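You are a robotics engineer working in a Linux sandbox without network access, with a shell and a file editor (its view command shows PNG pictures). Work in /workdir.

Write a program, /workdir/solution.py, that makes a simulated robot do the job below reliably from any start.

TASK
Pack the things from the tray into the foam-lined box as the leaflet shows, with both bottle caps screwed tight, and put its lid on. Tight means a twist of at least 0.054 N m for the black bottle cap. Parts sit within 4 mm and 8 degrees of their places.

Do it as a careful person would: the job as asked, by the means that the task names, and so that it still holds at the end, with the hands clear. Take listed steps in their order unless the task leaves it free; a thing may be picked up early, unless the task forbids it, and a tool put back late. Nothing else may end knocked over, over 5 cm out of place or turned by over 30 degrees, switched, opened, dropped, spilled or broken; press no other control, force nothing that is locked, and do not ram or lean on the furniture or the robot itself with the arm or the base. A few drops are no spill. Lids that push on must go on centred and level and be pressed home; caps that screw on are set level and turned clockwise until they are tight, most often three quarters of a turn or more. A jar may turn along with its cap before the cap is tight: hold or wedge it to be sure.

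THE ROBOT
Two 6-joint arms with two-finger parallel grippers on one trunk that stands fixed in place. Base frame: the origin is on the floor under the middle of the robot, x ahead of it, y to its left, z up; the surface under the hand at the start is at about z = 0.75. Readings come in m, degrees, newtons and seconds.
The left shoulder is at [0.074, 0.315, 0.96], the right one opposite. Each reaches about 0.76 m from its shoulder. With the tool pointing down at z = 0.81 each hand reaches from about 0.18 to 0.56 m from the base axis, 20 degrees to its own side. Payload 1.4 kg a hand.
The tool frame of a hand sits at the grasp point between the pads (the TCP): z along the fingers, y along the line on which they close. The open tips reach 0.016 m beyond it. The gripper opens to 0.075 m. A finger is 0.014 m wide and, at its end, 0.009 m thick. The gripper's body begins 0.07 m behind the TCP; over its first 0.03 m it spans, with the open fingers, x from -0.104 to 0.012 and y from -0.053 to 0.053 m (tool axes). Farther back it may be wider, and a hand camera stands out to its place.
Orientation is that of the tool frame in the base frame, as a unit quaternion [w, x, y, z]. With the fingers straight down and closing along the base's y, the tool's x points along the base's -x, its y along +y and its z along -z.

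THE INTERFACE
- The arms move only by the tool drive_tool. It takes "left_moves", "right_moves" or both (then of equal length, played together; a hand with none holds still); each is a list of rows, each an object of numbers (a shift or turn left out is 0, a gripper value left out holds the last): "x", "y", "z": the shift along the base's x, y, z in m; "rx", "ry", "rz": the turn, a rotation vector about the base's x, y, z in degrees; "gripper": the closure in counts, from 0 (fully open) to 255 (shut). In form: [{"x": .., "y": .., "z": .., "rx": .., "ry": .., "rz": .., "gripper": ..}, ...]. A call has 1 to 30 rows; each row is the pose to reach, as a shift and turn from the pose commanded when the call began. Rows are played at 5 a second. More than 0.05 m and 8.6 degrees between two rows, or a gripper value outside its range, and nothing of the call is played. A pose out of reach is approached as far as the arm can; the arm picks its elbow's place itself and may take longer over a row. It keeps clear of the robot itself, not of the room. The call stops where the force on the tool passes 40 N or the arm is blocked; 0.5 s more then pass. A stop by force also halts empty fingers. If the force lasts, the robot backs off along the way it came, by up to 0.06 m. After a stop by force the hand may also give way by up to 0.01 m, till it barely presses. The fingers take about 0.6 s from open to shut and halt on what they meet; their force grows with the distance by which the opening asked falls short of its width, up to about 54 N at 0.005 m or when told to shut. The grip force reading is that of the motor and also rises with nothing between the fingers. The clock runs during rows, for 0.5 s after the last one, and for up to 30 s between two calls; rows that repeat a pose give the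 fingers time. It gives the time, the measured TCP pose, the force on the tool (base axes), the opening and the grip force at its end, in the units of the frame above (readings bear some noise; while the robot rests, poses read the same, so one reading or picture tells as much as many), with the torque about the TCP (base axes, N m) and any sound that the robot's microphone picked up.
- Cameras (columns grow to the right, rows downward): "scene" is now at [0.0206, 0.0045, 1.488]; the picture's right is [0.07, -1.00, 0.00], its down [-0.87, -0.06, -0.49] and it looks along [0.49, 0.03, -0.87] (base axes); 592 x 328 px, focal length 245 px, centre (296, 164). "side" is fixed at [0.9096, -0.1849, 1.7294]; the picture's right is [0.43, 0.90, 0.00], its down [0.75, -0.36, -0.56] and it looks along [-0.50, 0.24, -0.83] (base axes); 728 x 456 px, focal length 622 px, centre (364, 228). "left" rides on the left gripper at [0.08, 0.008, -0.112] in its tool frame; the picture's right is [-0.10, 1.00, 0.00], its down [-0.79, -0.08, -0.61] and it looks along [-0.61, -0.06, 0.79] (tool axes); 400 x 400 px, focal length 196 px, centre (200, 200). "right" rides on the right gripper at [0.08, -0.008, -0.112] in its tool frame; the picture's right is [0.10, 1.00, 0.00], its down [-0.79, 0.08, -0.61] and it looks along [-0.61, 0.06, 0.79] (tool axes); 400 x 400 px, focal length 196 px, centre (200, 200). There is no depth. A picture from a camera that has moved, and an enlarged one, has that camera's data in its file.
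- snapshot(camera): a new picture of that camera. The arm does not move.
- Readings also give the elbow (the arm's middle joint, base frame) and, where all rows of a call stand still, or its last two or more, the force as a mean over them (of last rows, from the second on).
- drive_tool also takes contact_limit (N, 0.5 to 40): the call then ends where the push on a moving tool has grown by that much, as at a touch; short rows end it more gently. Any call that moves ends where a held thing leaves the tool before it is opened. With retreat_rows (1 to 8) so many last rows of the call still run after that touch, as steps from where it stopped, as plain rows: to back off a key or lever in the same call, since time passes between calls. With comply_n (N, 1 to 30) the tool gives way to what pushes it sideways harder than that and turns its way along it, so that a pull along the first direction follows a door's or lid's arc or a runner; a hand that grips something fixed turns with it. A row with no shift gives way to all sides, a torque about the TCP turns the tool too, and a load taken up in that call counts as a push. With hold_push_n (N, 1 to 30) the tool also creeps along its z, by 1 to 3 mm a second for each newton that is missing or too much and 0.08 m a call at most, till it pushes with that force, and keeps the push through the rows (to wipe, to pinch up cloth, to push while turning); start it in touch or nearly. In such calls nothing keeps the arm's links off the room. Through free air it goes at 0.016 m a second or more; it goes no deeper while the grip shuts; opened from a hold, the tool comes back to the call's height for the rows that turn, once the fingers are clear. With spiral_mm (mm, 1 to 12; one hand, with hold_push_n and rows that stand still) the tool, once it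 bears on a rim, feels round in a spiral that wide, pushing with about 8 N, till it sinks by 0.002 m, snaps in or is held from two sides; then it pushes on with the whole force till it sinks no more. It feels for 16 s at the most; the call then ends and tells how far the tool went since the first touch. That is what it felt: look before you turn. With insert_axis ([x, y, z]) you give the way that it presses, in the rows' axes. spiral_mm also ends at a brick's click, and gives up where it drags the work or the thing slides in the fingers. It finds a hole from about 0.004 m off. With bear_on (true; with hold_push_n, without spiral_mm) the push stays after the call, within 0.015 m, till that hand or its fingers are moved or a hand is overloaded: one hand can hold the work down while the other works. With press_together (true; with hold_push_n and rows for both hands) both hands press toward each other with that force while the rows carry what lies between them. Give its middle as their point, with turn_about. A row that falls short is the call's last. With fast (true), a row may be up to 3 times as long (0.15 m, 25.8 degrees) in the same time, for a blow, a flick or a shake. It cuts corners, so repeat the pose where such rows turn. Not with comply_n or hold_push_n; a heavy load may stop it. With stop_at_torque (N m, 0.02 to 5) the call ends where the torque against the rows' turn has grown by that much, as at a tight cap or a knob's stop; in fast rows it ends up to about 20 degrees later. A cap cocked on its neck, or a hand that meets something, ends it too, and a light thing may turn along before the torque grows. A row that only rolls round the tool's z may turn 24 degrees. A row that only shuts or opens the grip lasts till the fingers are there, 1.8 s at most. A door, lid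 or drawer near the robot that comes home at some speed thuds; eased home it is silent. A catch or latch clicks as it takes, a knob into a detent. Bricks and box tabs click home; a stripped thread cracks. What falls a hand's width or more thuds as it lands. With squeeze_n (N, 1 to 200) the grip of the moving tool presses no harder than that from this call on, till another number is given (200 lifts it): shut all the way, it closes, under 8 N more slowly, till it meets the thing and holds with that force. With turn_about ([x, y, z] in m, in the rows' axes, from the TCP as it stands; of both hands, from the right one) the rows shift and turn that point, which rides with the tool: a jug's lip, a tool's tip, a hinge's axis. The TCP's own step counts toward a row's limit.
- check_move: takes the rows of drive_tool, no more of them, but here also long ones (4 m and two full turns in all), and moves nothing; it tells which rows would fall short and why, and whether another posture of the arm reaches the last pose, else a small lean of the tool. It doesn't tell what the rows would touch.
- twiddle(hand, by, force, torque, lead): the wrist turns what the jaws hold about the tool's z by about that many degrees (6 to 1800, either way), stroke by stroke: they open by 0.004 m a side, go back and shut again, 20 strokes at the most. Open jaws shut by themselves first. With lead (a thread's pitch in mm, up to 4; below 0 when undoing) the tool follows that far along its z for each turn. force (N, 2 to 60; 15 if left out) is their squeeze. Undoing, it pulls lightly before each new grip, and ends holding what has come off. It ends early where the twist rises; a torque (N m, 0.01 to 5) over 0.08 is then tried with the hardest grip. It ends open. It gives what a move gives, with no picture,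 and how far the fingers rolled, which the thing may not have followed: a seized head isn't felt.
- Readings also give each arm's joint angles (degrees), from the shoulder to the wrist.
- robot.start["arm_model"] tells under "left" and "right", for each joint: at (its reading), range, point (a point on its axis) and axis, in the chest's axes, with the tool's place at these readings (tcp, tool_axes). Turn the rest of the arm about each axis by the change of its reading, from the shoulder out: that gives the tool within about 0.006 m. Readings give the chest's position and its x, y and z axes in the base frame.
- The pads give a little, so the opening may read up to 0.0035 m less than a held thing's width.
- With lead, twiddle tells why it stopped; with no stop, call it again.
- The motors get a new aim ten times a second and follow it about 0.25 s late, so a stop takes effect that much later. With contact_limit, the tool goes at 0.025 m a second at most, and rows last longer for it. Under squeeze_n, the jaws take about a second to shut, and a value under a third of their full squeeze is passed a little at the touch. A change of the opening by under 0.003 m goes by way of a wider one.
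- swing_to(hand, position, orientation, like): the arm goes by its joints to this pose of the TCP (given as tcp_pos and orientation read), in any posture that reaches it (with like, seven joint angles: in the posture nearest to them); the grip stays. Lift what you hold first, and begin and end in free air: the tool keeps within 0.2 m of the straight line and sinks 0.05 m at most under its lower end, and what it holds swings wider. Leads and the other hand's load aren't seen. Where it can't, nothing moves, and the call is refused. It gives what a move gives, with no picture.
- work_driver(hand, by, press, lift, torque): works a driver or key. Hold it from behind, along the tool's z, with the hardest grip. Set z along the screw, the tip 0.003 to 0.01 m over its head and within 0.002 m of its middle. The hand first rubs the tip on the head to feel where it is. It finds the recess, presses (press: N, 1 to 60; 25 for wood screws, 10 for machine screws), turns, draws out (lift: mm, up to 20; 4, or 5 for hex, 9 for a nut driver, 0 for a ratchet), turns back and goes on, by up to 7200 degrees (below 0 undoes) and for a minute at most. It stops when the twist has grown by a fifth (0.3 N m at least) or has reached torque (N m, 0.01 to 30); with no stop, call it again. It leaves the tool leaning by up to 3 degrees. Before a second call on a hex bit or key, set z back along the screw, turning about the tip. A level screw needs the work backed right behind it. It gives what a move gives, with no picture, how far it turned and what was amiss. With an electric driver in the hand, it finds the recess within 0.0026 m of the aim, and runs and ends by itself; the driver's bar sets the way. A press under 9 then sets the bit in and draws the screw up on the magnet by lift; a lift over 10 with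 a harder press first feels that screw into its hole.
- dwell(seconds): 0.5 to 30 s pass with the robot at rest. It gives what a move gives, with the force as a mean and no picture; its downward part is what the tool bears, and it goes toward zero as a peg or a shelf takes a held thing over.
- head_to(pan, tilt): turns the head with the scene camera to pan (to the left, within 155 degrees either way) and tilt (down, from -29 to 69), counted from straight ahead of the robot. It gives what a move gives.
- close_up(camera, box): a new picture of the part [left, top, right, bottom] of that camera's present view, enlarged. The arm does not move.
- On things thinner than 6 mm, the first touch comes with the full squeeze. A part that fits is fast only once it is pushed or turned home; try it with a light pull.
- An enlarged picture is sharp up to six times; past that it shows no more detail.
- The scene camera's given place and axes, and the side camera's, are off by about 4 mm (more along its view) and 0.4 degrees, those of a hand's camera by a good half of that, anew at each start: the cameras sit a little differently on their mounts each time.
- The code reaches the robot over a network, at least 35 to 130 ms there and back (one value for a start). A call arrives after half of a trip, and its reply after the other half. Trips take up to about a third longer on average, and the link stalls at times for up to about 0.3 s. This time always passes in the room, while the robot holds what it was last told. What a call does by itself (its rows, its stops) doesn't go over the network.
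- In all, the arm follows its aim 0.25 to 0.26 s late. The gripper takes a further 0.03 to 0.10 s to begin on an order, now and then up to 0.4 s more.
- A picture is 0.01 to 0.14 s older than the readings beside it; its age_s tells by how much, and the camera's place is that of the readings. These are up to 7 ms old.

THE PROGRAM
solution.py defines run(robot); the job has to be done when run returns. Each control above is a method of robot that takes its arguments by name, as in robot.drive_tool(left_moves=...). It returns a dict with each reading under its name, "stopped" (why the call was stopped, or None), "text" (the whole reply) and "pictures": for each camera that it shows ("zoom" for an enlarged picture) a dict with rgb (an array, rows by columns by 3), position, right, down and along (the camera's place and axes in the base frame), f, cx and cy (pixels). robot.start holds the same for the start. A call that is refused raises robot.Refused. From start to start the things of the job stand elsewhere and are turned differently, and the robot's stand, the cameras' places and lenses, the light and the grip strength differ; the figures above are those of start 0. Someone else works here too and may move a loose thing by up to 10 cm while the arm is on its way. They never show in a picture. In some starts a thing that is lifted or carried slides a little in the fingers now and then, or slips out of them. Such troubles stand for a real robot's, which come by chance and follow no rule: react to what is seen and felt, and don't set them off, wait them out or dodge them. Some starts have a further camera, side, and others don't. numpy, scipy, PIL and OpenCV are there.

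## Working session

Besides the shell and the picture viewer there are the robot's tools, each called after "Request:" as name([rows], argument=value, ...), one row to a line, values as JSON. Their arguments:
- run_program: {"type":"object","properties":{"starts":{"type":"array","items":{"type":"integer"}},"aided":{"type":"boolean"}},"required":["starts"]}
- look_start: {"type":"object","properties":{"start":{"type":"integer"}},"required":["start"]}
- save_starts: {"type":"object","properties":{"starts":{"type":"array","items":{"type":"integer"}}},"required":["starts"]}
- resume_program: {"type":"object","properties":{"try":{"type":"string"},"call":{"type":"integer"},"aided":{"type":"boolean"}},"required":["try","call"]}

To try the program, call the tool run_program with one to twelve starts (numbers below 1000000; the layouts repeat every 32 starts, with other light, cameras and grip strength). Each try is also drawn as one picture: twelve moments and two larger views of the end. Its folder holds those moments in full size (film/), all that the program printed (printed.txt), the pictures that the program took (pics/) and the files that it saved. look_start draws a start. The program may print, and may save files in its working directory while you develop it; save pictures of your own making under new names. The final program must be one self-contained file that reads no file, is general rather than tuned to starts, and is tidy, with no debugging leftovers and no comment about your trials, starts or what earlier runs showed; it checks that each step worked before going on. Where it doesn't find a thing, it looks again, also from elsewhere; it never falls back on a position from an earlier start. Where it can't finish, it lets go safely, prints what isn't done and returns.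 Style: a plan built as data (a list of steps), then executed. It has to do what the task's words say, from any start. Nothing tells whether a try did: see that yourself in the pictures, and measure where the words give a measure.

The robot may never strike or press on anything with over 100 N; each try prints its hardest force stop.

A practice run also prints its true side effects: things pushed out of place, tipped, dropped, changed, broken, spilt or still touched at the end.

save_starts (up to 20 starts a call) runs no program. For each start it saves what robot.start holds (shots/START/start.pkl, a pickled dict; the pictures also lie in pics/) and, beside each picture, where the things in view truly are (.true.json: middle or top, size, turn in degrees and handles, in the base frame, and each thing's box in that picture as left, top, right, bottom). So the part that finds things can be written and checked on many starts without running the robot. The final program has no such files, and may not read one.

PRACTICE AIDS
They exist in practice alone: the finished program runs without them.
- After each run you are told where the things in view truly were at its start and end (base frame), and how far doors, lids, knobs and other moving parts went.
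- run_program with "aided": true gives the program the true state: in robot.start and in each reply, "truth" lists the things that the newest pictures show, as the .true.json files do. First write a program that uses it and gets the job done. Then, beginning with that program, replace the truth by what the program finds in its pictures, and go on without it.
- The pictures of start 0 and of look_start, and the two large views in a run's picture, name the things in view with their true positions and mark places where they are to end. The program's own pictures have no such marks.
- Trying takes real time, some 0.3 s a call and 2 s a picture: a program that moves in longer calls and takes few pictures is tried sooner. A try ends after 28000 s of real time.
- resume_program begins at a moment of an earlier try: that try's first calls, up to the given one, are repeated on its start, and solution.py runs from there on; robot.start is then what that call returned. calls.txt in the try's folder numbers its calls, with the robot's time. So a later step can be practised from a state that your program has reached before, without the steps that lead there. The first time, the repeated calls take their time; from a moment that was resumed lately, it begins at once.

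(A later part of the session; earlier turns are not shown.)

```bash
cd /workdir; cat src/40_see.py src/45_room.py src/50_arm.py
```

```text
# ---------------------------------------------------------------- pictures and model fitting

def camera_pose(picture):
    pose = shift(*picture['position'])
    pose[:3, :3] = Rotation.from_matrix(np.c_[picture['right'], picture['down'], picture['along']]).as_matrix()
    return pose


class View:
    """A picture with its camera's pose, and what of the robot stands in its way."""

    def __init__(self, picture, pose=None, blockers=()):
        self.rgb = np.asarray(picture['rgb'], np.uint8)
        self.focal = float(picture['f'])
        self.centre = np.array([picture['cx'], picture['cy']], float) - 0.5
        self.pose = camera_pose(picture) if pose is None else pose
        self.blockers = list(blockers)
        self.contrast = 8 * np.log(cv2.GaussianBlur(self.rgb.astype(np.float32), (0, 0), 0.6) + 50)

    def project(self, points):
        local = apply(inverse(self.pose), points)
        return local[..., :2] / np.maximum(local[..., 2:], 1e-3) * self.focal + self.centre

    def sees(self, points, blockers=(), margin=1 * MM):
        """Which points lie in the picture and are not behind a (pose, solids) blocker."""
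        pixels = self.project(points)
        seen = (pixels > 3).all(1) & (pixels < np.array(self.rgb.shape[1::-1]) - 4).all(1)
        for pose, solids in [*self.blockers, *blockers]:
            if seen.any():
                local = apply(inverse(pose), np.vstack([points[seen], self.pose[:3, 3]]))
                seen[seen] = ~hidden(local[:-1], local[-1], solids, margin)
        return seen

    def edge_peaks(self, pixels, normals, reach):
        """Offsets and strengths of the edges that cross short lines through the pixels."""
        offsets = np.arange(-reach - 1, reach + 1.01, 0.5)
        lines = pixels[:, None] + offsets[:, None] * normals[:, None]
        sideways = (normals[:, ::-1] * [1, -1])[:, None] * (1.0 if self.focal < 500 else 2.0)
        profile = sum(sample(self.contrast, lines + k * sideways, cv2.INTER_CUBIC) for k in (-1, 0, 1)) / 3
        slope = np.linalg.norm(profile[:, 2:] - profile[:, :-2], axis=2)
        before, here, after = slope[:, :-2], slope[:, 1:-1], slope[:, 2:]
        place = offsets[2:-2] + 0.25 * (before - after) / np.minimum(before - 2 * here + after, -1e-6)
        peak = (here > before) & (here >= after)
        return np.where(peak, place, 0), np.where(peak, here ** 2 / (here ** 2 + 0.15), 0)


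def sample(image, pixels, how=cv2.INTER_LINEAR):
    pixels = np.clip(pixels, -10, 30000).astype(np.float32)
    return cv2.remap(image, pixels[..., 0], pixels[..., 1], how, borderMode=cv2.BORDER_REPLICATE)


def hidden(points, eye, solids, margin):
    sight = unit(points - eye)
    result = np.zeros(len(points), bool)
    for solid in solids:
        offset = solid.middle - eye
        near = offset @ offset - (sight @ offset) ** 2 < (solid.reach + abs(margin)) ** 2
        if near.any():
            result[near] |= solid.hides(points[near], eye, margin)
    return result


def visible_edges(shape, pose, view, blockers=()):
    """The edge points of a shape that a view shows, with their directions (both in its frame) and worth."""
    eye = (inverse(pose) @ view.pose)[:3, 3]
    points, index, rim = shape.contour(eye)
    index = index[view.sees(apply(pose, points[index]), blockers)]
    index = index[~hidden(points[index], eye, shape.solids, -0.3 * MM)]
    sharp = rim[index] | (shape.radius[index, 0] < 1 * MM)
    return points[index], shape.along[index], np.where(sharp, 1.0, 0.3)


def edge_geometry(points, along, pose, view):
    """Pixels and picture normals of edge points, and how a small step of the pose moves them along those."""
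    relative = inverse(view.pose) @ pose
    local, direction = apply(relative, points), along @ relative[:3, :3].T
    flat = local[:, :2] / local[:, 2:]
    normals = unit(direction[:, :2] - flat * direction[:, 2:])[:, ::-1] * [-1, 1]
    by_shift = view.focal / local[:, 2:] * np.c_[normals, -(normals * flat).sum(1)] @ relative[:3, :3]
    return flat * view.focal + view.centre, normals, np.c_[np.cross(points, by_shift), by_shift]


@dataclass
class Fit:
    pose: np.ndarray
    support: float      # the share of the edge points in view that lie on an edge of the picture
    count: int          # how many edge points were in view
    information: np.ndarray


def pixels_per_metre(shape, pose, view):
    return view.focal / np.linalg.norm(apply(pose, shape.middle)[0] - view.pose[:3, 3])


def refine(shape, start, views, sigma, slack, blockers=(), expected=None, grain=0.1 * MM):
    """Moves a shape onto the nearest edges in the views, sought within some slack at first and a grain at last.

    The pose is held to the expected one (the start, if none is given) by the standard deviations sigma.
    """
    pose, expected = start, start if expected is None else expected
    scales = [pixels_per_metre(shape, start, view) for view in views]
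    edges = [visible_edges(shape, pose, view, blockers) for view in views]
    if not any(len(worth) for _, _, worth in edges):
        return Fit(start, 0.0, 0, np.zeros((6, 6)))
    finest, prior = max(grain, 0.6 / max(scales)), inverse(sigma @ sigma.T)
    for width in [*np.geomspace(max(slack, finest), finest, 2 + int(2.5 * np.log(max(slack / finest, 1)))), finest]:
        rows = [match_edges(*edge, pose, view, max(width * scale, 0.6))
                for edge, view, scale in zip(edges, views, scales) if len(edge[0])]
        slopes, offsets, strengths, worth = (np.concatenate(column) for column in zip(*rows))
        strain, change = to_step(inverse(expected) @ pose), np.zeros(6)
        for _ in range(3):
            weights = worth * strengths / (1 + (offsets - slopes @ change) ** 2) ** 2 / 4
            information = slopes.T * weights @ slopes
            change = np.linalg.solve(information + prior, slopes.T * weights @ offsets - prior @ strain)
        pose = pose @ to_pose(change)
    support = np.average(strengths * np.exp(-(offsets - slopes @ change) ** 2 / 8), weights=worth)
    return Fit(pose, support, len(worth), information)


def match_edges(points, along, worth, pose, view, width):
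    """For each edge point the likeliest edge within about width pixels, in units of that width."""
    pixels, normals, slopes = edge_geometry(points, along, pose, view)
    offsets, strengths = view.edge_peaks(pixels, normals, int(2 * width + 1.5))
    best = np.arange(len(pixels)), (strengths * np.exp(-offsets ** 2 / (2 * (width + 0.5) ** 2))).argmax(1)
    return slopes / width, offsets[best] / width, strengths[best], worth


def fit(shape, expected, views, sigma, blockers=(), grain=0.1 * MM, tries=3):
    """The pose that suits the views best, of those that lie within a few sigma of the expected one."""
    bins, rows = 49, []
    for view in views:
        points, along, worth = visible_edges(shape, expected, view, blockers)
        if len(points):
            pick = slice(None, None, 1 + len(points) * len(views) // 300)
            pixels, normals, slopes = edge_geometry(points[pick], along[pick], expected, view)
            reach = int(np.clip(3 * np.linalg.norm(slopes @ sigma, axis=1).max(), 6, 120))
            offsets, strengths = view.edge_peaks(pixels, normals, reach)
            cell, profiles = 2 * reach / (bins - 1), np.zeros((len(pixels), bins), np.float32)
            cells = np.rint(offsets.clip(-reach, reach) / cell).astype(int) + bins // 2
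            np.maximum.at(profiles, (np.arange(len(pixels))[:, None], cells), strengths * worth[pick, None])
            rows.append((slopes @ sigma / cell, profiles))
    if not rows:
        return Fit(expected, 0.0, 0, np.zeros((6, 6)))
    slopes, profiles = (np.concatenate(column) for column in zip(*rows))
    random = np.random.default_rng(0)
    steps = 1.2 * random.standard_normal((1500, 6))
    for blur, jitter in ((1.6, 0.3), (1.0, 0.15), (0.6, 0.0)):
        bumps = np.max([np.roll(profiles, k, 1) * np.exp(-k * k / (2 * blur ** 2)) for k in range(-3, 4)], 0)
        bumps = bumps - 0.5 * bumps.mean(1, keepdims=True)
        index = np.rint(steps @ slopes.T).astype(int).clip(-(bins // 2), bins // 2) + bins // 2
        score = bumps[np.arange(len(bumps)), index].mean(1) - 0.004 * (steps ** 2).sum(1)
        steps = steps[np.argsort(-score)[:100]]
        steps = np.repeat(steps, 10, 0) + jitter * random.standard_normal((1000, 6)) if jitter else steps
    found = []
    while len(steps) and len(found) < tries:
        slack = np.linalg.norm(np.r_[[np.linalg.norm(shape.size) / 2] * 3, 1, 1, 1] * sigma.T) / 8
        found.append(refine(shape, expected @ to_pose(sigma @ steps[0]), views, sigma, slack, blockers, expected, grain))
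        steps = steps[np.sqrt((((steps - steps[0]) @ slopes.T) ** 2).mean(1)) > 1.2]
    strains = [np.linalg.solve(sigma, to_step(inverse(expected) @ one.pose)) for one in found]
    return found[np.argmax([one.support - 0.004 * strain @ strain for one, strain in zip(found, strains)])]


def edge_maps(image, blur):
    """How clearly each pixel lies on an edge, for eight directions of the edge's normal."""
    dx, dy = cv2.Sobel(image, -1, 1, 0) / 8, cv2.Sobel(image, -1, 0, 1) / 8
    xx, xy, yy = (cv2.transform(product, np.ones((1, 3))) for product in (dx * dx, dx * dy, dy * dy))
    angles = np.arange(8) * np.pi / 8
    slopes = [np.sqrt(abs(c * c * xx + 2 * c * s * xy + s * s * yy)) for c, s in zip(np.cos(angles), np.sin(angles))]
    clear = [np.maximum(slopes[k] - slopes[k - 4], 0) for k in range(8)]
    return np.array([cv2.GaussianBlur((edge / (edge + 0.4)).astype(np.float32), (0, 0), blur) for edge in clear])


def direction_bins(normals):
    return np.round(np.arctan2(normals[:, 1], normals[:, 0]) / np.pi * 8).astype(int) % 8


def correlate(maps, layers, cells, reach):
    """Mean of the maps under a pattern of cells, for each shift of the pattern within reach (in x and y)."""
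    (nx, ny), total = reach, 0
    for layer, (x, y) in zip(layers, np.round(cells).astype(int)):
        total = total + maps[layer][y - ny:y + ny + 1, x - nx:x + nx + 1]
    return total / len(layers)


def peaks(scores, count, apart):
    """Indices of the highest local maxima."""
    tops = np.argwhere(scores >= maximum_filter(scores, apart, mode='nearest'))
    return tops[np.argsort(-scores[tuple(tops.T)], kind='stable')[:count]]


def sweep(shape, view, middle, reach, yaws, cell, count):
    """The likeliest poses of an upright shape within reach of a point, judged by its upper edges."""
    upper = np.maximum(shape.first[:, 2], shape.second[:, 2]) > 0.99
    points, along = shape.points[upper], shape.along[upper]
    heights, layer = np.unique(points[:, 2].round(3), return_inverse=True)
    reach = (np.array(reach) / cell).astype(int)
    half = reach + int(np.linalg.norm(points[:, :2], axis=1).max() / cell) + 2
    xs, ys = np.meshgrid(*(middle[i] + np.arange(-half[i], half[i] + 1) * cell for i in (X, Y)))
    planes = [view.project(np.dstack([xs, ys, np.full_like(xs, middle[Z] + height)])) for height in heights]
    maps = np.concatenate([edge_maps(sample(view.contrast, plane), 1.0) for plane in planes])
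    scores = []
    for yaw in yaws:
        normals = apply(turn(Z, yaw + np.pi / 2), along)
        cells = apply(turn(Z, yaw), points)[:, :2] / cell + half
        scores.append(correlate(maps, layer * 8 + direction_bins(normals), cells, reach))
    return [standing(middle[X] + (i - reach[X]) * cell, middle[Y] + (j - reach[Y]) * cell, middle[Z], yaws[k])
            for k, j, i in peaks(np.array(scores), count, 5)]


def align(shape, pose, view, reach, blockers=()):
    """Fits a shape in a view whose camera may point well off: by reach pixels, and rolled."""
    maps = np.pad(edge_maps(view.contrast, 1.2), ((0, 0), (reach, reach), (reach, reach)))
    guesses = []
    for roll, closer in itertools.product((-7, -3.5, 0, 3.5, 7), (-10, 0, 10)):
        relative = shift(z=closer * MM) @ turn(Z, roll * DEG) @ inverse(view.pose) @ pose
        points, along, _ = visible_edges(shape, view.pose @ relative, view, blockers)
        if len(points) < 20:
            continue
        pixels, normals, _ = edge_geometry(points[::2], along[::2], view.pose @ relative, view)
        scores = correlate(maps, direction_bins(normals), pixels + reach, (reach, reach))
        moved = np.array(np.unravel_index(scores.argmax(), scores.shape))[::-1] - reach
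        before, after = (unit(np.r_[(pixels.mean(0) + d - view.centre) / view.focal, 1]) for d in (0, moved))
        guesses.append((scores.max(), view.pose @ to_pose(np.r_[np.cross(before, after), 0, 0, 0]) @ relative))
    guesses.sort(key=lambda guess: -guess[0])
    fits = [refine(shape, guess, [view], spread(10, 40), 5 * MM, blockers) for _, guess in guesses[:3]]
    return max(fits, key=lambda found: found.support, default=Fit(pose, 0.0, 0, np.zeros((6, 6))))


# ---------------------------------------------------------------- keeping clear of things

@cache
def directions(solid):
    """The distinct directions of a solid's faces and of its edges."""
    def distinct(vectors):
        same = abs(vectors @ vectors.T) > 0.999
        return vectors[~np.tril(same, -1).any(1)]
    return distinct(solid.planes[:, :3]), distinct(unit([b - a for a, b, *_ in solid.edges()]))


def separation(solid, poses, half):
    """The widest gap along any axis between a solid, at each pose, and a block about the origin."""
    faces, edges = (vectors @ np.swapaxes(poses[:, :3, :3], 1, 2) for vectors in directions(solid))
    crossed = np.cross(edges[:, :, None], np.eye(3)).reshape(len(poses), -1, 3)
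    axes = unit(np.concatenate([np.broadcast_to(np.eye(3), (len(poses), 3, 3)), faces, crossed + [0, 0, 1e-9]], 1))
    extent = axes @ np.swapaxes(apply(poses, solid.corners), 1, 2)
    return (np.maximum(extent.min(2), -extent.max(2)) - abs(axes) @ half).max(1) - solid.radius


def clearance(solids, poses, obstacles, enough=0.03):
    """The least distance from solids, at each of the poses, to the bounds of (pose, solids) obstacles."""
    poses = np.asarray(poses).reshape(-1, 4, 4)
    least = np.full(len(poses), enough)
    blocks = [(pose @ shift(*solid.middle), solid.half) for pose, group in obstacles for solid in group]
    if not blocks or not len(poses):
        return least
    into, halves = inverse(np.array([pose for pose, _ in blocks])), np.array([half for _, half in blocks])
    for solid in solids:
        middles = apply(into, apply(poses, solid.middle)[:, 0])
        bounds = np.linalg.norm(np.maximum(abs(middles) - halves[:, None], 0), axis=2) - solid.reach
        for i in np.argsort(bounds.min(1)):
            near = (bounds[i] < least) & (least > 0)
            if near.any():
                least[near] = np.minimum(least[near], separation(solid, into[i] @ poses[near], halves[i]))
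    return least


# ---------------------------------------------------------------- the arms

OFFSET, BASE, MOUNT, SAG = slice(0, 6), slice(6, 12), slice(12, 18), slice(18, 24)
USUAL_ERRORS = np.r_[np.zeros(7), -0.7, np.zeros(10), 0, 0.05, 0.09, 0.35, 1.08, 0] * DEG
ERROR_SIGMA = np.r_[np.array([0.7, 0.7, 1, 4, 3, 4]) * DEG, np.diag(spread(0.4, (15, 6, 6))), np.diag(spread(0.25, 2.5)),
                    np.array([0.01, 0.04, 0.06, 0.25, 0.25, 0.1]) * DEG]
PICTURE_SIGMA = spread(0.08, 0.4)
PLAY = np.array([0.095, 0.045, 0.025, 0.025, 0.025, 0.065]) * DEG   # by which a link trails its motor
FRICTION = np.array([0.15, 0.25, 0.25, 0.22, 0.12, 0.18]) * DEG     # by which a motor trails its aim


class ArmModel:
    """Where the tool and its camera truly are at given joint readings."""

    def __init__(self, side, mount):
        self.shoulder, self.mount = SHOULDER[side], mount
        self.errors = USUAL_ERRORS.copy()
        self.covariance = np.diag(ERROR_SIGMA ** 2)
        self.sightings = []

    def tool(self, joints, errors=None):
        errors = self.errors if errors is None else errors
        true = joints + errors[OFFSET] + errors[SAG] * weight_torques(joints)
        return self.shoulder @ to_pose(errors[BASE]) @ forward(true)

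    def camera_in_tool(self, errors=None):
        return self.mount @ to_pose((self.errors if errors is None else errors)[MOUNT])

    def joints(self, tool):
        """The readings at which the tool is truly at these poses."""
        joints = backward(inverse(self.shoulder @ to_pose(self.errors[BASE])) @ tool) - self.errors[OFFSET]
        return joints - self.errors[SAG] * weight_torques(joints)

    def leeway(self, tool, which=slice(0, 6)):
        """The angle by which the joints stay inside their limits; negative where a pose can't be reached."""
        true = backward(inverse(self.shoulder @ to_pose(self.errors[BASE])) @ tool)
        low, high = true - np.maximum(self.errors[OFFSET], 0), true - np.minimum(self.errors[OFFSET], 0)
        limits = np.minimum(low - JOINT_LOW, JOINT_HIGH - high)[..., which].min(-1)
        elbow_bent, off_body = (low[..., 2] + 68 * DEG) / 2, low[..., 1] + 32 * DEG
        return np.nan_to_num(np.min([limits, elbow_bent, off_body], 0), nan=-1.0)

    def learn(self, joints, camera, found, landmark):
        """Takes in a fit of a landmark, seen by a camera that was thought to be at the given pose."""
        seen = inverse(camera) @ found.pose
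        shake = lever(inverse(seen)) @ PICTURE_SIGMA
        noise = shake @ shake.T + inverse(found.information + inverse(spread(20, 100) ** 2))
        self.sightings.append((joints, seen, np.linalg.cholesky(inverse(noise)).T, landmark))

    def solve(self):
        """Fits the errors to all sightings and gives each one's misfit, in standard deviations."""
        joints, seen, weights, landmarks = map(np.array, zip(*self.sightings))

        def misfit(errors):
            camera = self.tool(joints, errors) @ self.camera_in_tool(errors)
            return (weights @ to_step(inverse(camera @ seen) @ landmarks)[..., None])[..., 0]

        for step in range(6):
            residual = misfit(self.errors)
            slopes = np.stack([(misfit(self.errors + 1e-6 * e) - residual) / 1e-6 for e in np.eye(24)], -1)
            size = np.sqrt((residual ** 2).mean(1))
            trust = np.repeat(1 / (1 + (size / max(2, 2 * np.median(size))) ** 2) ** 2, 6)
            slopes = slopes.reshape(-1, 24)
            self.covariance = inverse(slopes.T * trust @ slopes + np.diag(ERROR_SIGMA ** -2))
            pull = slopes.T * trust @ residual.ravel() + (self.errors - USUAL_ERRORS) / ERROR_SIGMA ** 2
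            self.errors = self.errors - self.covariance @ pull
        return size


def read_pose(reply, side):
    w, x, y, z = reply[side + '_orientation']
    pose = shift(*reply[side + '_tcp_pos'])
    pose[:3, :3] = Rotation.from_quat([x, y, z, w]).as_matrix()
    return pose


def read_joints(reply, side):
    joints = backward(inverse(SHOULDER[side]) @ read_pose(reply, side))
    if np.isnan(joints).any():
        q, sign = reply[side + '_joint angles'], 1 if side == 'left' else -1
        joints = np.array([-sign * q[0], q[1], q[3] - 90, q[4] - 90, sign * (q[5] - 90), sign * q[6]]) * DEG
    return joints
```

```bash
cd /workdir; cat src/55_move.py src/60_plan.py
```

```text
def attitude(shoulder, x, y, z, lean, sideways, roll):
    """Tool poses at these points, leaning away from the shoulder and to the side, and rolled."""
    bearing = np.arctan2(y - shoulder[1, 3], x - shoulder[0, 3])
    return shift(x, y, z) @ turn(Z, bearing) @ turn(Y, -lean) @ turn(X, sideways) @ turn(Z, roll) @ POINT_DOWN


def subdivide(waypoints, pace=1.0):
    """Joint angles along straight legs between the waypoints, in steps that one row can take."""
    path = []
    for a, b in zip(waypoints, waypoints[1:]):
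        steps = np.diff(forward(np.linspace(a, b, 21)), axis=0)
        shifts = np.linalg.norm(steps[:, :3, 3], axis=1).max() / 0.042
        turns = np.linalg.norm(steps[:, :3, :3], axis=(1, 2)).max() / np.sqrt(2) / (7.4 * DEG)
        path += list(np.linspace(a, b, int(20 * max(shifts, turns) / pace) + 2)[1:])


class Arm:
    """Moves one arm to true poses and takes pictures with its camera."""

    def __init__(self, robot, side):
        self.robot, self.side = robot, side
        self.lens = robot.start['pictures'][side]
        self.model = ArmModel(side, inverse(read_pose(robot.start, side)) @ camera_pose(self.lens))
        self.aim = self.joints = read_joints(robot.start, side)
        self.heading = np.zeros(6)
        self.rest = np.array([55 if side == 'left' else -55, 4, 14, -33, 0, 0]) * DEG
        self.part = self.held = None    # what the hand carries, and its pose in the tool's frame
        self.taken = []                 # the poses in that frame at which it may have been taken
        self.mishaps = []               # tool poses at which something went wrong
        self.read(robot.start)

    def read(self, reply):
        motors, self.reading = read_joints(reply, self.side), read_pose(reply, self.side)
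        self.joints = np.clip(self.joints, motors - PLAY, motors + PLAY)
        self.opening = reply[self.side + '_opening']
        self.force = np.array(reply[self.side + '_ft_force'])
        self.torque = np.array(reply[self.side + '_ft_torque'])
        self.text = reply['text']

    @property
    def tool(self):
        return self.model.tool(self.joints)

    @property
    def empty(self):
        """Whether the shut fingers have nothing between them."""
        return self.opening < 0.008

    def hand(self):
        return hand_solids(round(self.opening / MM))

    def send(self, rows, opening=None, **options):
        """Plays rows of shifts and turns; gives the reason if the arm was stopped."""
        rows = [dict(zip(('x', 'y', 'z', 'rx', 'ry', 'rz'), map(float, row))) for row in rows]
        if opening is not None:
            rows[0]['gripper'] = float(np.clip(255 * (1 - opening / WIDEST), 0, 255))
        reply = self.robot.drive_tool(**{self.side + '_moves': rows}, **options)
        self.read(reply)
        return reply['stopped'] or ('out of reach' if 'out of reach' in reply['text'] else None)

    def drive(self, path, opening=None, gain=0.7, **options):
        """Takes the joints through the rows of a path; gives the reason if the arm was stopped.

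        Each aim is set ahead by the joints' friction and play. By the gain, what is still missed goes into later aims.
        """
        if np.isnan(path).any():
            raise Trouble(f'the {self.side} arm cannot reach that far')
        for first in range(0, len(path), 26):
            part, headings = np.array(path[first:first + 26]), [self.heading]
            for step in np.diff([self.joints, *part], axis=0):
                headings.append(np.clip(headings[-1] + step / (0.12 * DEG), -1, 1))
            aims = part + (FRICTION + PLAY) * headings[1:]
            before, poses = forward(self.aim), forward(subdivide([self.aim, *aims], 1.13))
            turns = to_step(poses @ inverse(before))[:, :3] / DEG
            stopped = self.send(np.c_[poses[:, :3, 3] - before[:3, 3], turns], opening, **options)
            if stopped:
                self.aim, self.heading = self.joints, np.zeros(6)
                return stopped
            self.aim, self.heading = aims[-1] + gain * (self.joints - part[-1]), headings[-1]
        return None

    def settle(self, tool, tolerance):
        """Corrects the arm until the tool is at a pose; tells whether it got there."""
        for _ in range(5):
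            distance, angle = gap(self.tool, tool)
            if distance + 0.05 * angle < tolerance:
                return True
            self.drive(subdivide([self.joints, self.model.joints(tool)]))
        return gap(self.tool, tool)[0] < 2 * tolerance

    def grip(self, opening, squeeze=200):
        self.send([np.zeros(6)], opening, squeeze_n=squeeze)

    def column(self, tool, height, step=0.02, **options):
        """Goes straight up or down to some height above a tool pose, and at once onto that line."""
        now = self.tool[2, 3] - tool[2, 3]
        heights = np.linspace(now, height, int(abs(height - now) / step) + 2)[1:]
        path = self.model.joints(self.above(tool, np.r_[heights, height]))
        return self.drive(subdivide([self.joints, *path]), **options)

    def rise(self):
        """Goes straight up from where the hand has worked, slowly at first."""
        tool = self.tool
        self.column(tool, 0.025, 0.01)
        self.column(tool, LIFT)
        self.settle(self.above(tool, LIFT), 0.004)

    def room(self, tools, obstacles, enough=0.03):
        """The clearance of the hand and its load at each of the tool poses."""
        room = clearance(self.hand(), tools, obstacles, enough)
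        return np.minimum(room, clearance(self.part.shape.solids, tools @ self.held, obstacles, enough)) if self.part else room

    def above(self, tools, height):
        """The tool poses raised by some height; where that is out of reach, leaning out just enough."""
        tools = shift(z=height) @ tools
        bearing = np.arctan2(*(tools[..., :2, 3] - self.model.shoulder[:2, 3]).T[::-1])
        pivot = shift(*tools[..., :3, 3].T) @ turn(Z, bearing)
        result = tools
        for lean in np.arange(1, 250 * np.max(height), 1.5) * DEG:
            short = (self.model.leeway(result, slice(1, 4)) < 3 * DEG) & (lean < 250 * DEG * np.asarray(height))
            if not short.any():
                break
            result = np.where(short[..., None, None], pivot @ turn(Y, -lean) @ inverse(pivot) @ tools, result)
        return result

    def raised(self, joints, level):
        """Joint angles that lift the tool to some level, if it is lower and that can be reached."""
        tool = self.model.tool(joints)
        tool = self.above(tool, max(level - tool[2, 3], 0))
        return self.model.joints(tool) if self.model.leeway(tool) > 0 else joints

    def travel(self, goal, obstacles, opening=None, margin=0.02):
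        """Goes to a tool pose, or to given joint angles, by a way that is clear."""
        start, end = self.joints, goal if goal.ndim == 1 else self.model.joints(goal)
        if np.isnan(end).any():
            raise Trouble('a pose is out of reach')
        ends = self.model.tool(np.array([start, end]))
        tucked = [np.r_[joints[0], self.rest[1:5], joints[5]] for joints in (start, end)]
        ways = [[]]
        for height in (0.89, 0.92, 0.96):
            up, over = self.raised(start, height), self.raised(end, height)
            ways += [[up], [over], [up, over]]
        ways += [[up, tucked[0], over], [up, tucked[1], over], [up, *tucked, over]]
        rooms = self.room(ends, obstacles)
        for slope, way in itertools.product((0.15, 0), ways):
            tools = self.model.tool(subdivide([start, *way, end], 0.4))
            needed = 0.8 * rooms - 1 * MM + slope * np.linalg.norm(tools[:, None, :3, 3] - ends[:, :3, 3], axis=2)
            if (self.room(tools, obstacles, margin) >= np.minimum(needed.min(1), margin)).all():
                stopped = self.drive(subdivide([start, *way, end, end]), opening)
                if stopped and gap(self.tool, ends[1])[0] > 0.01:
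                    raise Trouble(f'the {self.side} arm was stopped: {stopped}')
                return
        raise Trouble(f'the {self.side} arm has no clear way')

    def look(self, points=None, border=0.01):
        """A picture from the hand's camera, taken at rest; with points, enlarged to show them and a border."""
        for attempt in range(3):
            if attempt:
                self.send([np.zeros(6)])
            pose = self.tool @ self.model.camera_in_tool()
            if points is None:
                picture = self.robot.snapshot(camera=self.side)['pictures'][self.side]
            else:
                picture = self.robot.close_up(camera=self.side, box=self.frame(pose, points, border))['pictures']['zoom']
            if gap(self.reading, camera_pose(picture) @ inverse(self.model.mount))[0] < 2.2 * MM:
                break
        return View(picture, pose, [(self.tool, self.hand()[:10])])

    def frame(self, camera, points, border):
        whole = View(self.lens, camera)
        width = whole.rgb.shape[1]
        pixels = whole.project(points).clip(0, width)
        distance = np.linalg.norm(np.mean(points, 0) - camera[:3, 3])
        size = int(np.clip(np.ptp(pixels, axis=0).max() + 2 * border * whole.focal / distance, width / 5, width))
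        left, top = np.clip((pixels.min(0) + pixels.max(0) - size) / 2, 0, width - size).astype(int).tolist()
        return [left, top, left + size, top + size]

    def vantage(self, points, angles, heights, obstacles, margin, leeway, weights=1.0):
        """A tool pose with the given lean, sideways lean and roll from which the points show best."""
        middle = points.mean(0)
        offsets = np.arange(-0.33, 0.331, 0.03)
        x, y, z = (axis.ravel() for axis in np.meshgrid(middle[0] + offsets, middle[1] + offsets, heights))
        tools = attitude(self.model.shoulder, x, y, z, *(np.array(angles) * DEG))
        wrists = apply(tools, (-0.044, 0, -0.1663))[:, 0]
        ahead = np.linalg.norm(wrists[:, :2] - self.model.shoulder[:2, 3], axis=1) > 0.2
        tools = tools[(self.model.leeway(tools) > leeway) & ahead & (np.minimum(x, wrists[:, 0]) > 0.18)]
        cameras = tools @ self.model.camera_in_tool()
        local = apply(inverse(cameras), points)
        u, v = abs(local[..., 0] / local[..., 2]), local[..., 1] / local[..., 2]
        free = np.min([0.95 - u, v + 0.95, 0.35 - v, u - v - 0.2, local[..., 2]], 0)
        distance = np.linalg.norm(local, axis=2)
        steepness = (cameras[:, None, 2, 3] - points[:, 2]) / distance
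        score = (np.clip(free / 0.15, 0, 1) * steepness ** 2 / np.sqrt(distance) * weights).sum(1)
        best = np.argsort(-score)[:200]
        clear = best[(score[best] > 0) & (self.room(tools[best], obstacles, margin) >= margin)]
        return tools[clear[0]] if len(clear) else None


# ---------------------------------------------------------------- grasps and ways from place to place

LIFT = 0.09         # how far a hand goes straight up from a grasp, and comes straight down
FINGER_GAP = 0.004  # between each open finger and the part
LEAST_ROOM = 0.002  # between the hand and anything else
CARRY_COST = 2.0
HOLDS = {  # the width, depth and height of what the fingers may close on, in mm, if not the whole part
    'teal bottle': (24, 24, 52), 'brown bottle': (24, 24, 52), 'charger': (27, 27, 40), 'heater': (50, 27, 53),
    'adaptor': (60, 30, 46), 'red reel': (38, 18, 54), 'white reel': (38, 18, 54), 'green tube': (99, 18, 54),
    'white tube': (99, 18, 54), 'lid': (44, 14, 18)}
LOW_STYLES = {'cap': [(0, 0, 1.5, 0), (0, 0, -1.5, 0.5)], 'lid': [(0, 0, 5, 0), (0, 0, 2, 0.3)]}


@dataclass
class Grasps:
    tools: np.ndarray   # poses of the tool in the part's frame
    widths: np.ndarray
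    costs: np.ndarray


@cache
def grasps_for(kind):
    """Ways to hold a part: across each of its axes, from all round, deep or shallow, in the middle or near a corner."""
    shape = SHAPES[kind]
    size = np.array(HOLDS[kind]) * MM if kind in HOLDS else shape.size
    middle, half, rows = np.array([0, 0, size[Z] / 2]), np.minimum(size, shape.size) / 2, []
    if kind == 'lid':
        middle[Z] = shape.size[Z] - half[Z]
    for axis, sign, angle in itertools.product((X, Y, Z), (-1, 1), np.arange(-165, 181, 15) * DEG):
        if size[axis] > 0.067 or (axis == Z and kind in HOLDS):
            continue
        across = sign * np.eye(3)[axis]
        along = to_pose(np.r_[across * angle, 0, 0, 0])[:3, :3] @ ([0, 0, -1] if axis != Z else [0, -1, 0])
        tool = np.eye(4)
        tool[:3, :3] = np.c_[np.cross(across, along), across, along]
        side = -np.sign(along.round(3))
        main = side * (abs(along) > abs(along).max() - 1e-3) * ([1, 1, 1] if abs(along[Z]) < 0.1 else [0, 0, 1])
        top = side * [0, 0, 1] if abs(along[Z]) > 0.1 else main
        styles = [(top, 16, 10, 0), (top, 16, 6, 0.05), (top, 14, 3, 0.2), (side, 14, 7, 0.3), (side, 8, 3, 1.0)]
        for toward, inset, depth, cost in LOW_STYLES.get(kind, styles):
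            point = middle + toward * np.maximum(half - inset * MM, 0)
            pose = shift(*(point + along * (depth - 16) * MM)) @ tool
            rows.append((pose, size[axis], cost + (0 if axis == Y else 0.25) + 2 * abs(point[X]) / 0.1))
    if kind == 'cap':
        rows = [(turn(Z, yaw) @ pose, width, cost) for pose, width, cost in rows for yaw in np.arange(0, 180, 15) * DEG
                if abs(pose[Y, Y]) > 0.9 and pose[Z, Z] < -0.4]
    tools, widths, costs = map(np.array, zip(*rows))
    _, first = np.unique(tools.reshape(-1, 16).round(4), axis=0, return_index=True)
    hand, body = (hand_solids(24), shape.solids[:1]) if kind == 'lid' else (hand_solids(40)[8:], shape.solids)
    first = first[clearance(hand, tools[first], [(np.eye(4), body)]) > 3 * MM]
    return Grasps(tools[first], widths[first], costs[first])


@cache
def askew_grasps(kind):
    """Grasps for an upright part that is too far off for a square one: the fingers meet its faces at an angle."""
    square, shape = grasps_for(kind), SHAPES[kind]
    keep = (square.tools[:, 2, 2] < -0.4) & (abs(square.tools[:, 2, 1]) < 0.1) & (square.widths < 0.04)
    bases, rows = square.tools[keep], []
    size = np.minimum(np.array(HOLDS.get(kind, (999,) * 3)) * MM, shape.size)
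    grid = np.meshgrid(*(np.linspace(-side / 2, side / 2, int(side / 0.004) + 2) for side in size))
    body = np.stack(grid, -1).reshape(-1, 3) + [0, 0, size[Z] / 2]
    for twist, tilt in itertools.product((-30, -15, 0, 15, 30), (-40, -30, -20, -10, 0, 10, 20, 30, 40)):
        angle = np.hypot(twist, tilt)
        if not 0 < angle < 43:
            continue
        level = shift(*bases[:, :3, 3].T) @ turn(Z, np.arctan2(-bases[:, 0, 1], bases[:, 1, 1]))
        tools = level @ turn(Z, twist * DEG) @ turn(X, tilt * DEG) @ inverse(level) @ bases
        tools = tools @ shift(z=square.widths[keep] / 2 * np.tan(abs(tilt) * DEG))
        x, y, z = np.moveaxis(apply(inverse(tools), body), -1, 0)
        between = (x < 0.009) & (x > np.where(z > 0.005, -0.008, -0.05)) & (z < 0.017)
        low, high = np.where(between, y, 1).min(1), np.where(between, y, -1).max(1)
        good = (0.01 < high - low) & (high - low < WIDEST - 0.012)
        rows.append((tools[good] @ shift(y=(low + high)[good] / 2), np.ceil((high - low)[good] / 0.004 + 0.5) * 0.004,
                     square.costs[keep][good] + (angle / 25) ** 2))
    return Grasps(*map(np.concatenate, zip(*rows)))


def open_hand(width):
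    return hand_solids(round(min(width + 2 * FINGER_GAP, WIDEST) / MM))


def reach_costs(arm, tools):
    """What it costs to work at these tool poses, by their slant and reach alone; infinite where it can't be done."""
    slant = np.arccos(np.clip(-tools[..., 2, 2], -1, 1))
    camera_up = tools[..., 2, 0] > 0
    costs = np.full(slant.shape, np.inf)
    upright = (abs(tools[..., 2, 1]) < 0.72) & (slant < np.where(camera_up, 46, 76) * DEG)
    leeway = np.minimum(arm.model.leeway(tools[upright]), arm.model.leeway(shift(z=0.03) @ tools[upright]))
    strain = 3 * np.maximum(1 - leeway / (10 * DEG), 0) ** 2 + (slant[upright] / (50 * DEG)) ** 2 * (1 + camera_up[upright])
    costs[upright] = np.where(leeway > 1.5 * DEG, 0.5 * strain, np.inf)
    return costs


def station_costs(arm, pose, grasps, obstacles, least=LEAST_ROOM):
    """What it costs to take a part from a pose, or leave it there, with each grasp."""
    tools = pose @ grasps.tools
    costs = reach_costs(arm, tools)
    for width in np.unique(grasps.widths):
        index = np.flatnonzero(np.isfinite(costs) & (grasps.widths == width))
        room = np.full(len(index), 0.009)
        for height in (0, 0.012, 0.028, 0.05, LIFT):
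            left = room > least
            if left.any():
                raised = arm.above(tools[index[left]], height)
                room[left] = np.minimum(room[left], clearance(open_hand(width), raised, obstacles, 0.009))
                room[left] *= arm.model.leeway(raised) > 1 * DEG
        costs[index] += np.where(room > least, 2.5 * (1 - room / 0.009) ** 2, np.inf)
    for tool in arm.mishaps:
        costs += 3 * np.exp(-((tools - tool)[:, :3] ** 2).sum(1) @ [8, 8, 8, 2000])
    return costs


@dataclass
class Leg:
    """One carry: an arm takes a part by a grasp and leaves it at its place or, if not final, at a resting place."""
    arm: Arm
    grasp: np.ndarray
    width: float
    end: np.ndarray
    final: bool
    cost: float


def first_leg(arms, grasps, take, leave, ends, rests, obstacles, direct):
    """The first carry of the cheapest chain of carries that ends at one of the ends.

    Take and leave (for each end) are the costs for each arm and grasp. The resting places come as poses and costs,
    and are checked for room only once a chain uses them.
    """
    carry = CARRY_COST + np.tile(grasps.costs, len(arms))
    if not np.isfinite(take).any() or not np.isfinite(leave).any():
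        return None
    stops, checked = np.full((1, len(carry)), np.inf), set()
    if not direct or (take + carry + leave.min(0)).min() > 2.1 * CARRY_COST:
        poses, prices = rests()
        stops = np.concatenate([reach_costs(arm, poses[:, None] @ grasps.tools) for arm in arms], 1)
        stops = np.vstack([stops + prices[:, None] / 2, np.full(len(carry), np.inf)]).astype(np.float32)
    for _ in range(250):
        levels = [carry + leave.min(0)]  # what is still to pay with a part in hand and so many stops ahead
        totals = [take + levels[0] + (0 if direct else np.inf)]
        while len(levels) < 4 and np.min(totals) > 1.1 * CARRY_COST * (len(levels) + 1):
            levels.append(carry + (stops + (stops + levels[-1]).min(1)[:, None]).min(0))
            totals.append(take + levels[-1])
        count, first = np.unravel_index(np.argmin(totals), np.shape(totals))
        if not np.isfinite(totals[count][first]):
            return None
        chain, held = [], first
        for level in levels[:count][::-1]:
            chain.append(int((stops[:, held] + (stops + level).min(1)).argmin()))
            held = (stops[chain[-1]] + level).argmin()
        if checked.issuperset(chain):
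            arm, index = divmod(first, len(grasps.tools))
            end = poses[chain[0]] if chain else ends[leave[:, first].argmin()]
            return Leg(arms[arm], grasps.tools[index], grasps.widths[index], end, not chain, totals[count][first])
        for k in set(chain) - checked:
            stops[k] = np.concatenate([station_costs(arm, poses[k], grasps, obstacles) for arm in arms]) + prices[k] / 2
            checked.add(k)
    return None


def postures(shape):
    """The ways in which a part can rest on a flat surface, upright first."""
    result = []
    for tip in (np.eye(4), turn(X, np.pi / 2), turn(Y, np.pi / 2)):
        corners = np.vstack([apply(tip, solid.corners) - [0, 0, solid.radius] for solid in shape.solids])
        result.append(shift(*-apply(tip, shape.middle)[0, :2], -corners[:, 2].min()) @ tip)
    return result


def resting_places(shape, surface, half, obstacles, upright):
    """Free poses on a level surface of the given half sizes, and what each costs for being near other things."""
    xs, ys = (axis.ravel() for axis in np.meshgrid(*(np.linspace(0.012 - side, side - 0.012, 21) for side in half)))
    places = surface @ shift(xs, ys)
    free = clearance([drum(2, 9, 60)], places, obstacles, 0.07)
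    kept = []
    for i in np.argsort(-free.round(3) - 0.1 * np.hypot(xs, ys), kind='stable'):
        if free[i] > 0.02 and all(np.hypot(xs[i] - xs[k], ys[i] - ys[k]) > 0.03 for k in kept):
            kept.append(i)
    poses = np.concatenate([(places[kept][:, None] @ turn(Z, np.arange(0, 360 if k else 180, 15) * DEG) @ posture)
                            .reshape(-1, 4, 4) for k, posture in enumerate(postures(shape)[:1 if upright else 3])])
    room = clearance([block(*shape.size[:2] / MM, 0, shape.size[Z] / MM)], poses, obstacles, 0.04)
    good = (abs(apply(inverse(surface) @ poses, shape.corners)[..., :2]) < half).all((1, 2)) & (room > 0.012)
    return poses[good], 1.5 * (1 - room[good] / 0.04) ** 2


def squared(held, kind, part):
    """How a part sits in the tool's frame once the fingers have centred it and turned it some of the way square."""
    pads, axis = np.array([0, 0, 0.01]), abs(held[Y, :3]).argmax()
    across = unit(held[:3, :2] @ held[Y, :2]) if kind == 'cap' and axis != Z else held[:3, axis] * np.sign(held[Y, axis])
    offset = across * (across @ (apply(held, SHAPES[kind].middle)[0] - pads))
    twist = unit(np.cross(across, [0, 1, 0])) * np.arccos(min(across[Y], 1))
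    return shift(*pads) @ to_pose(np.r_[twist * part, 0, 0, 0]) @ shift(*-pads - offset) @ held
```

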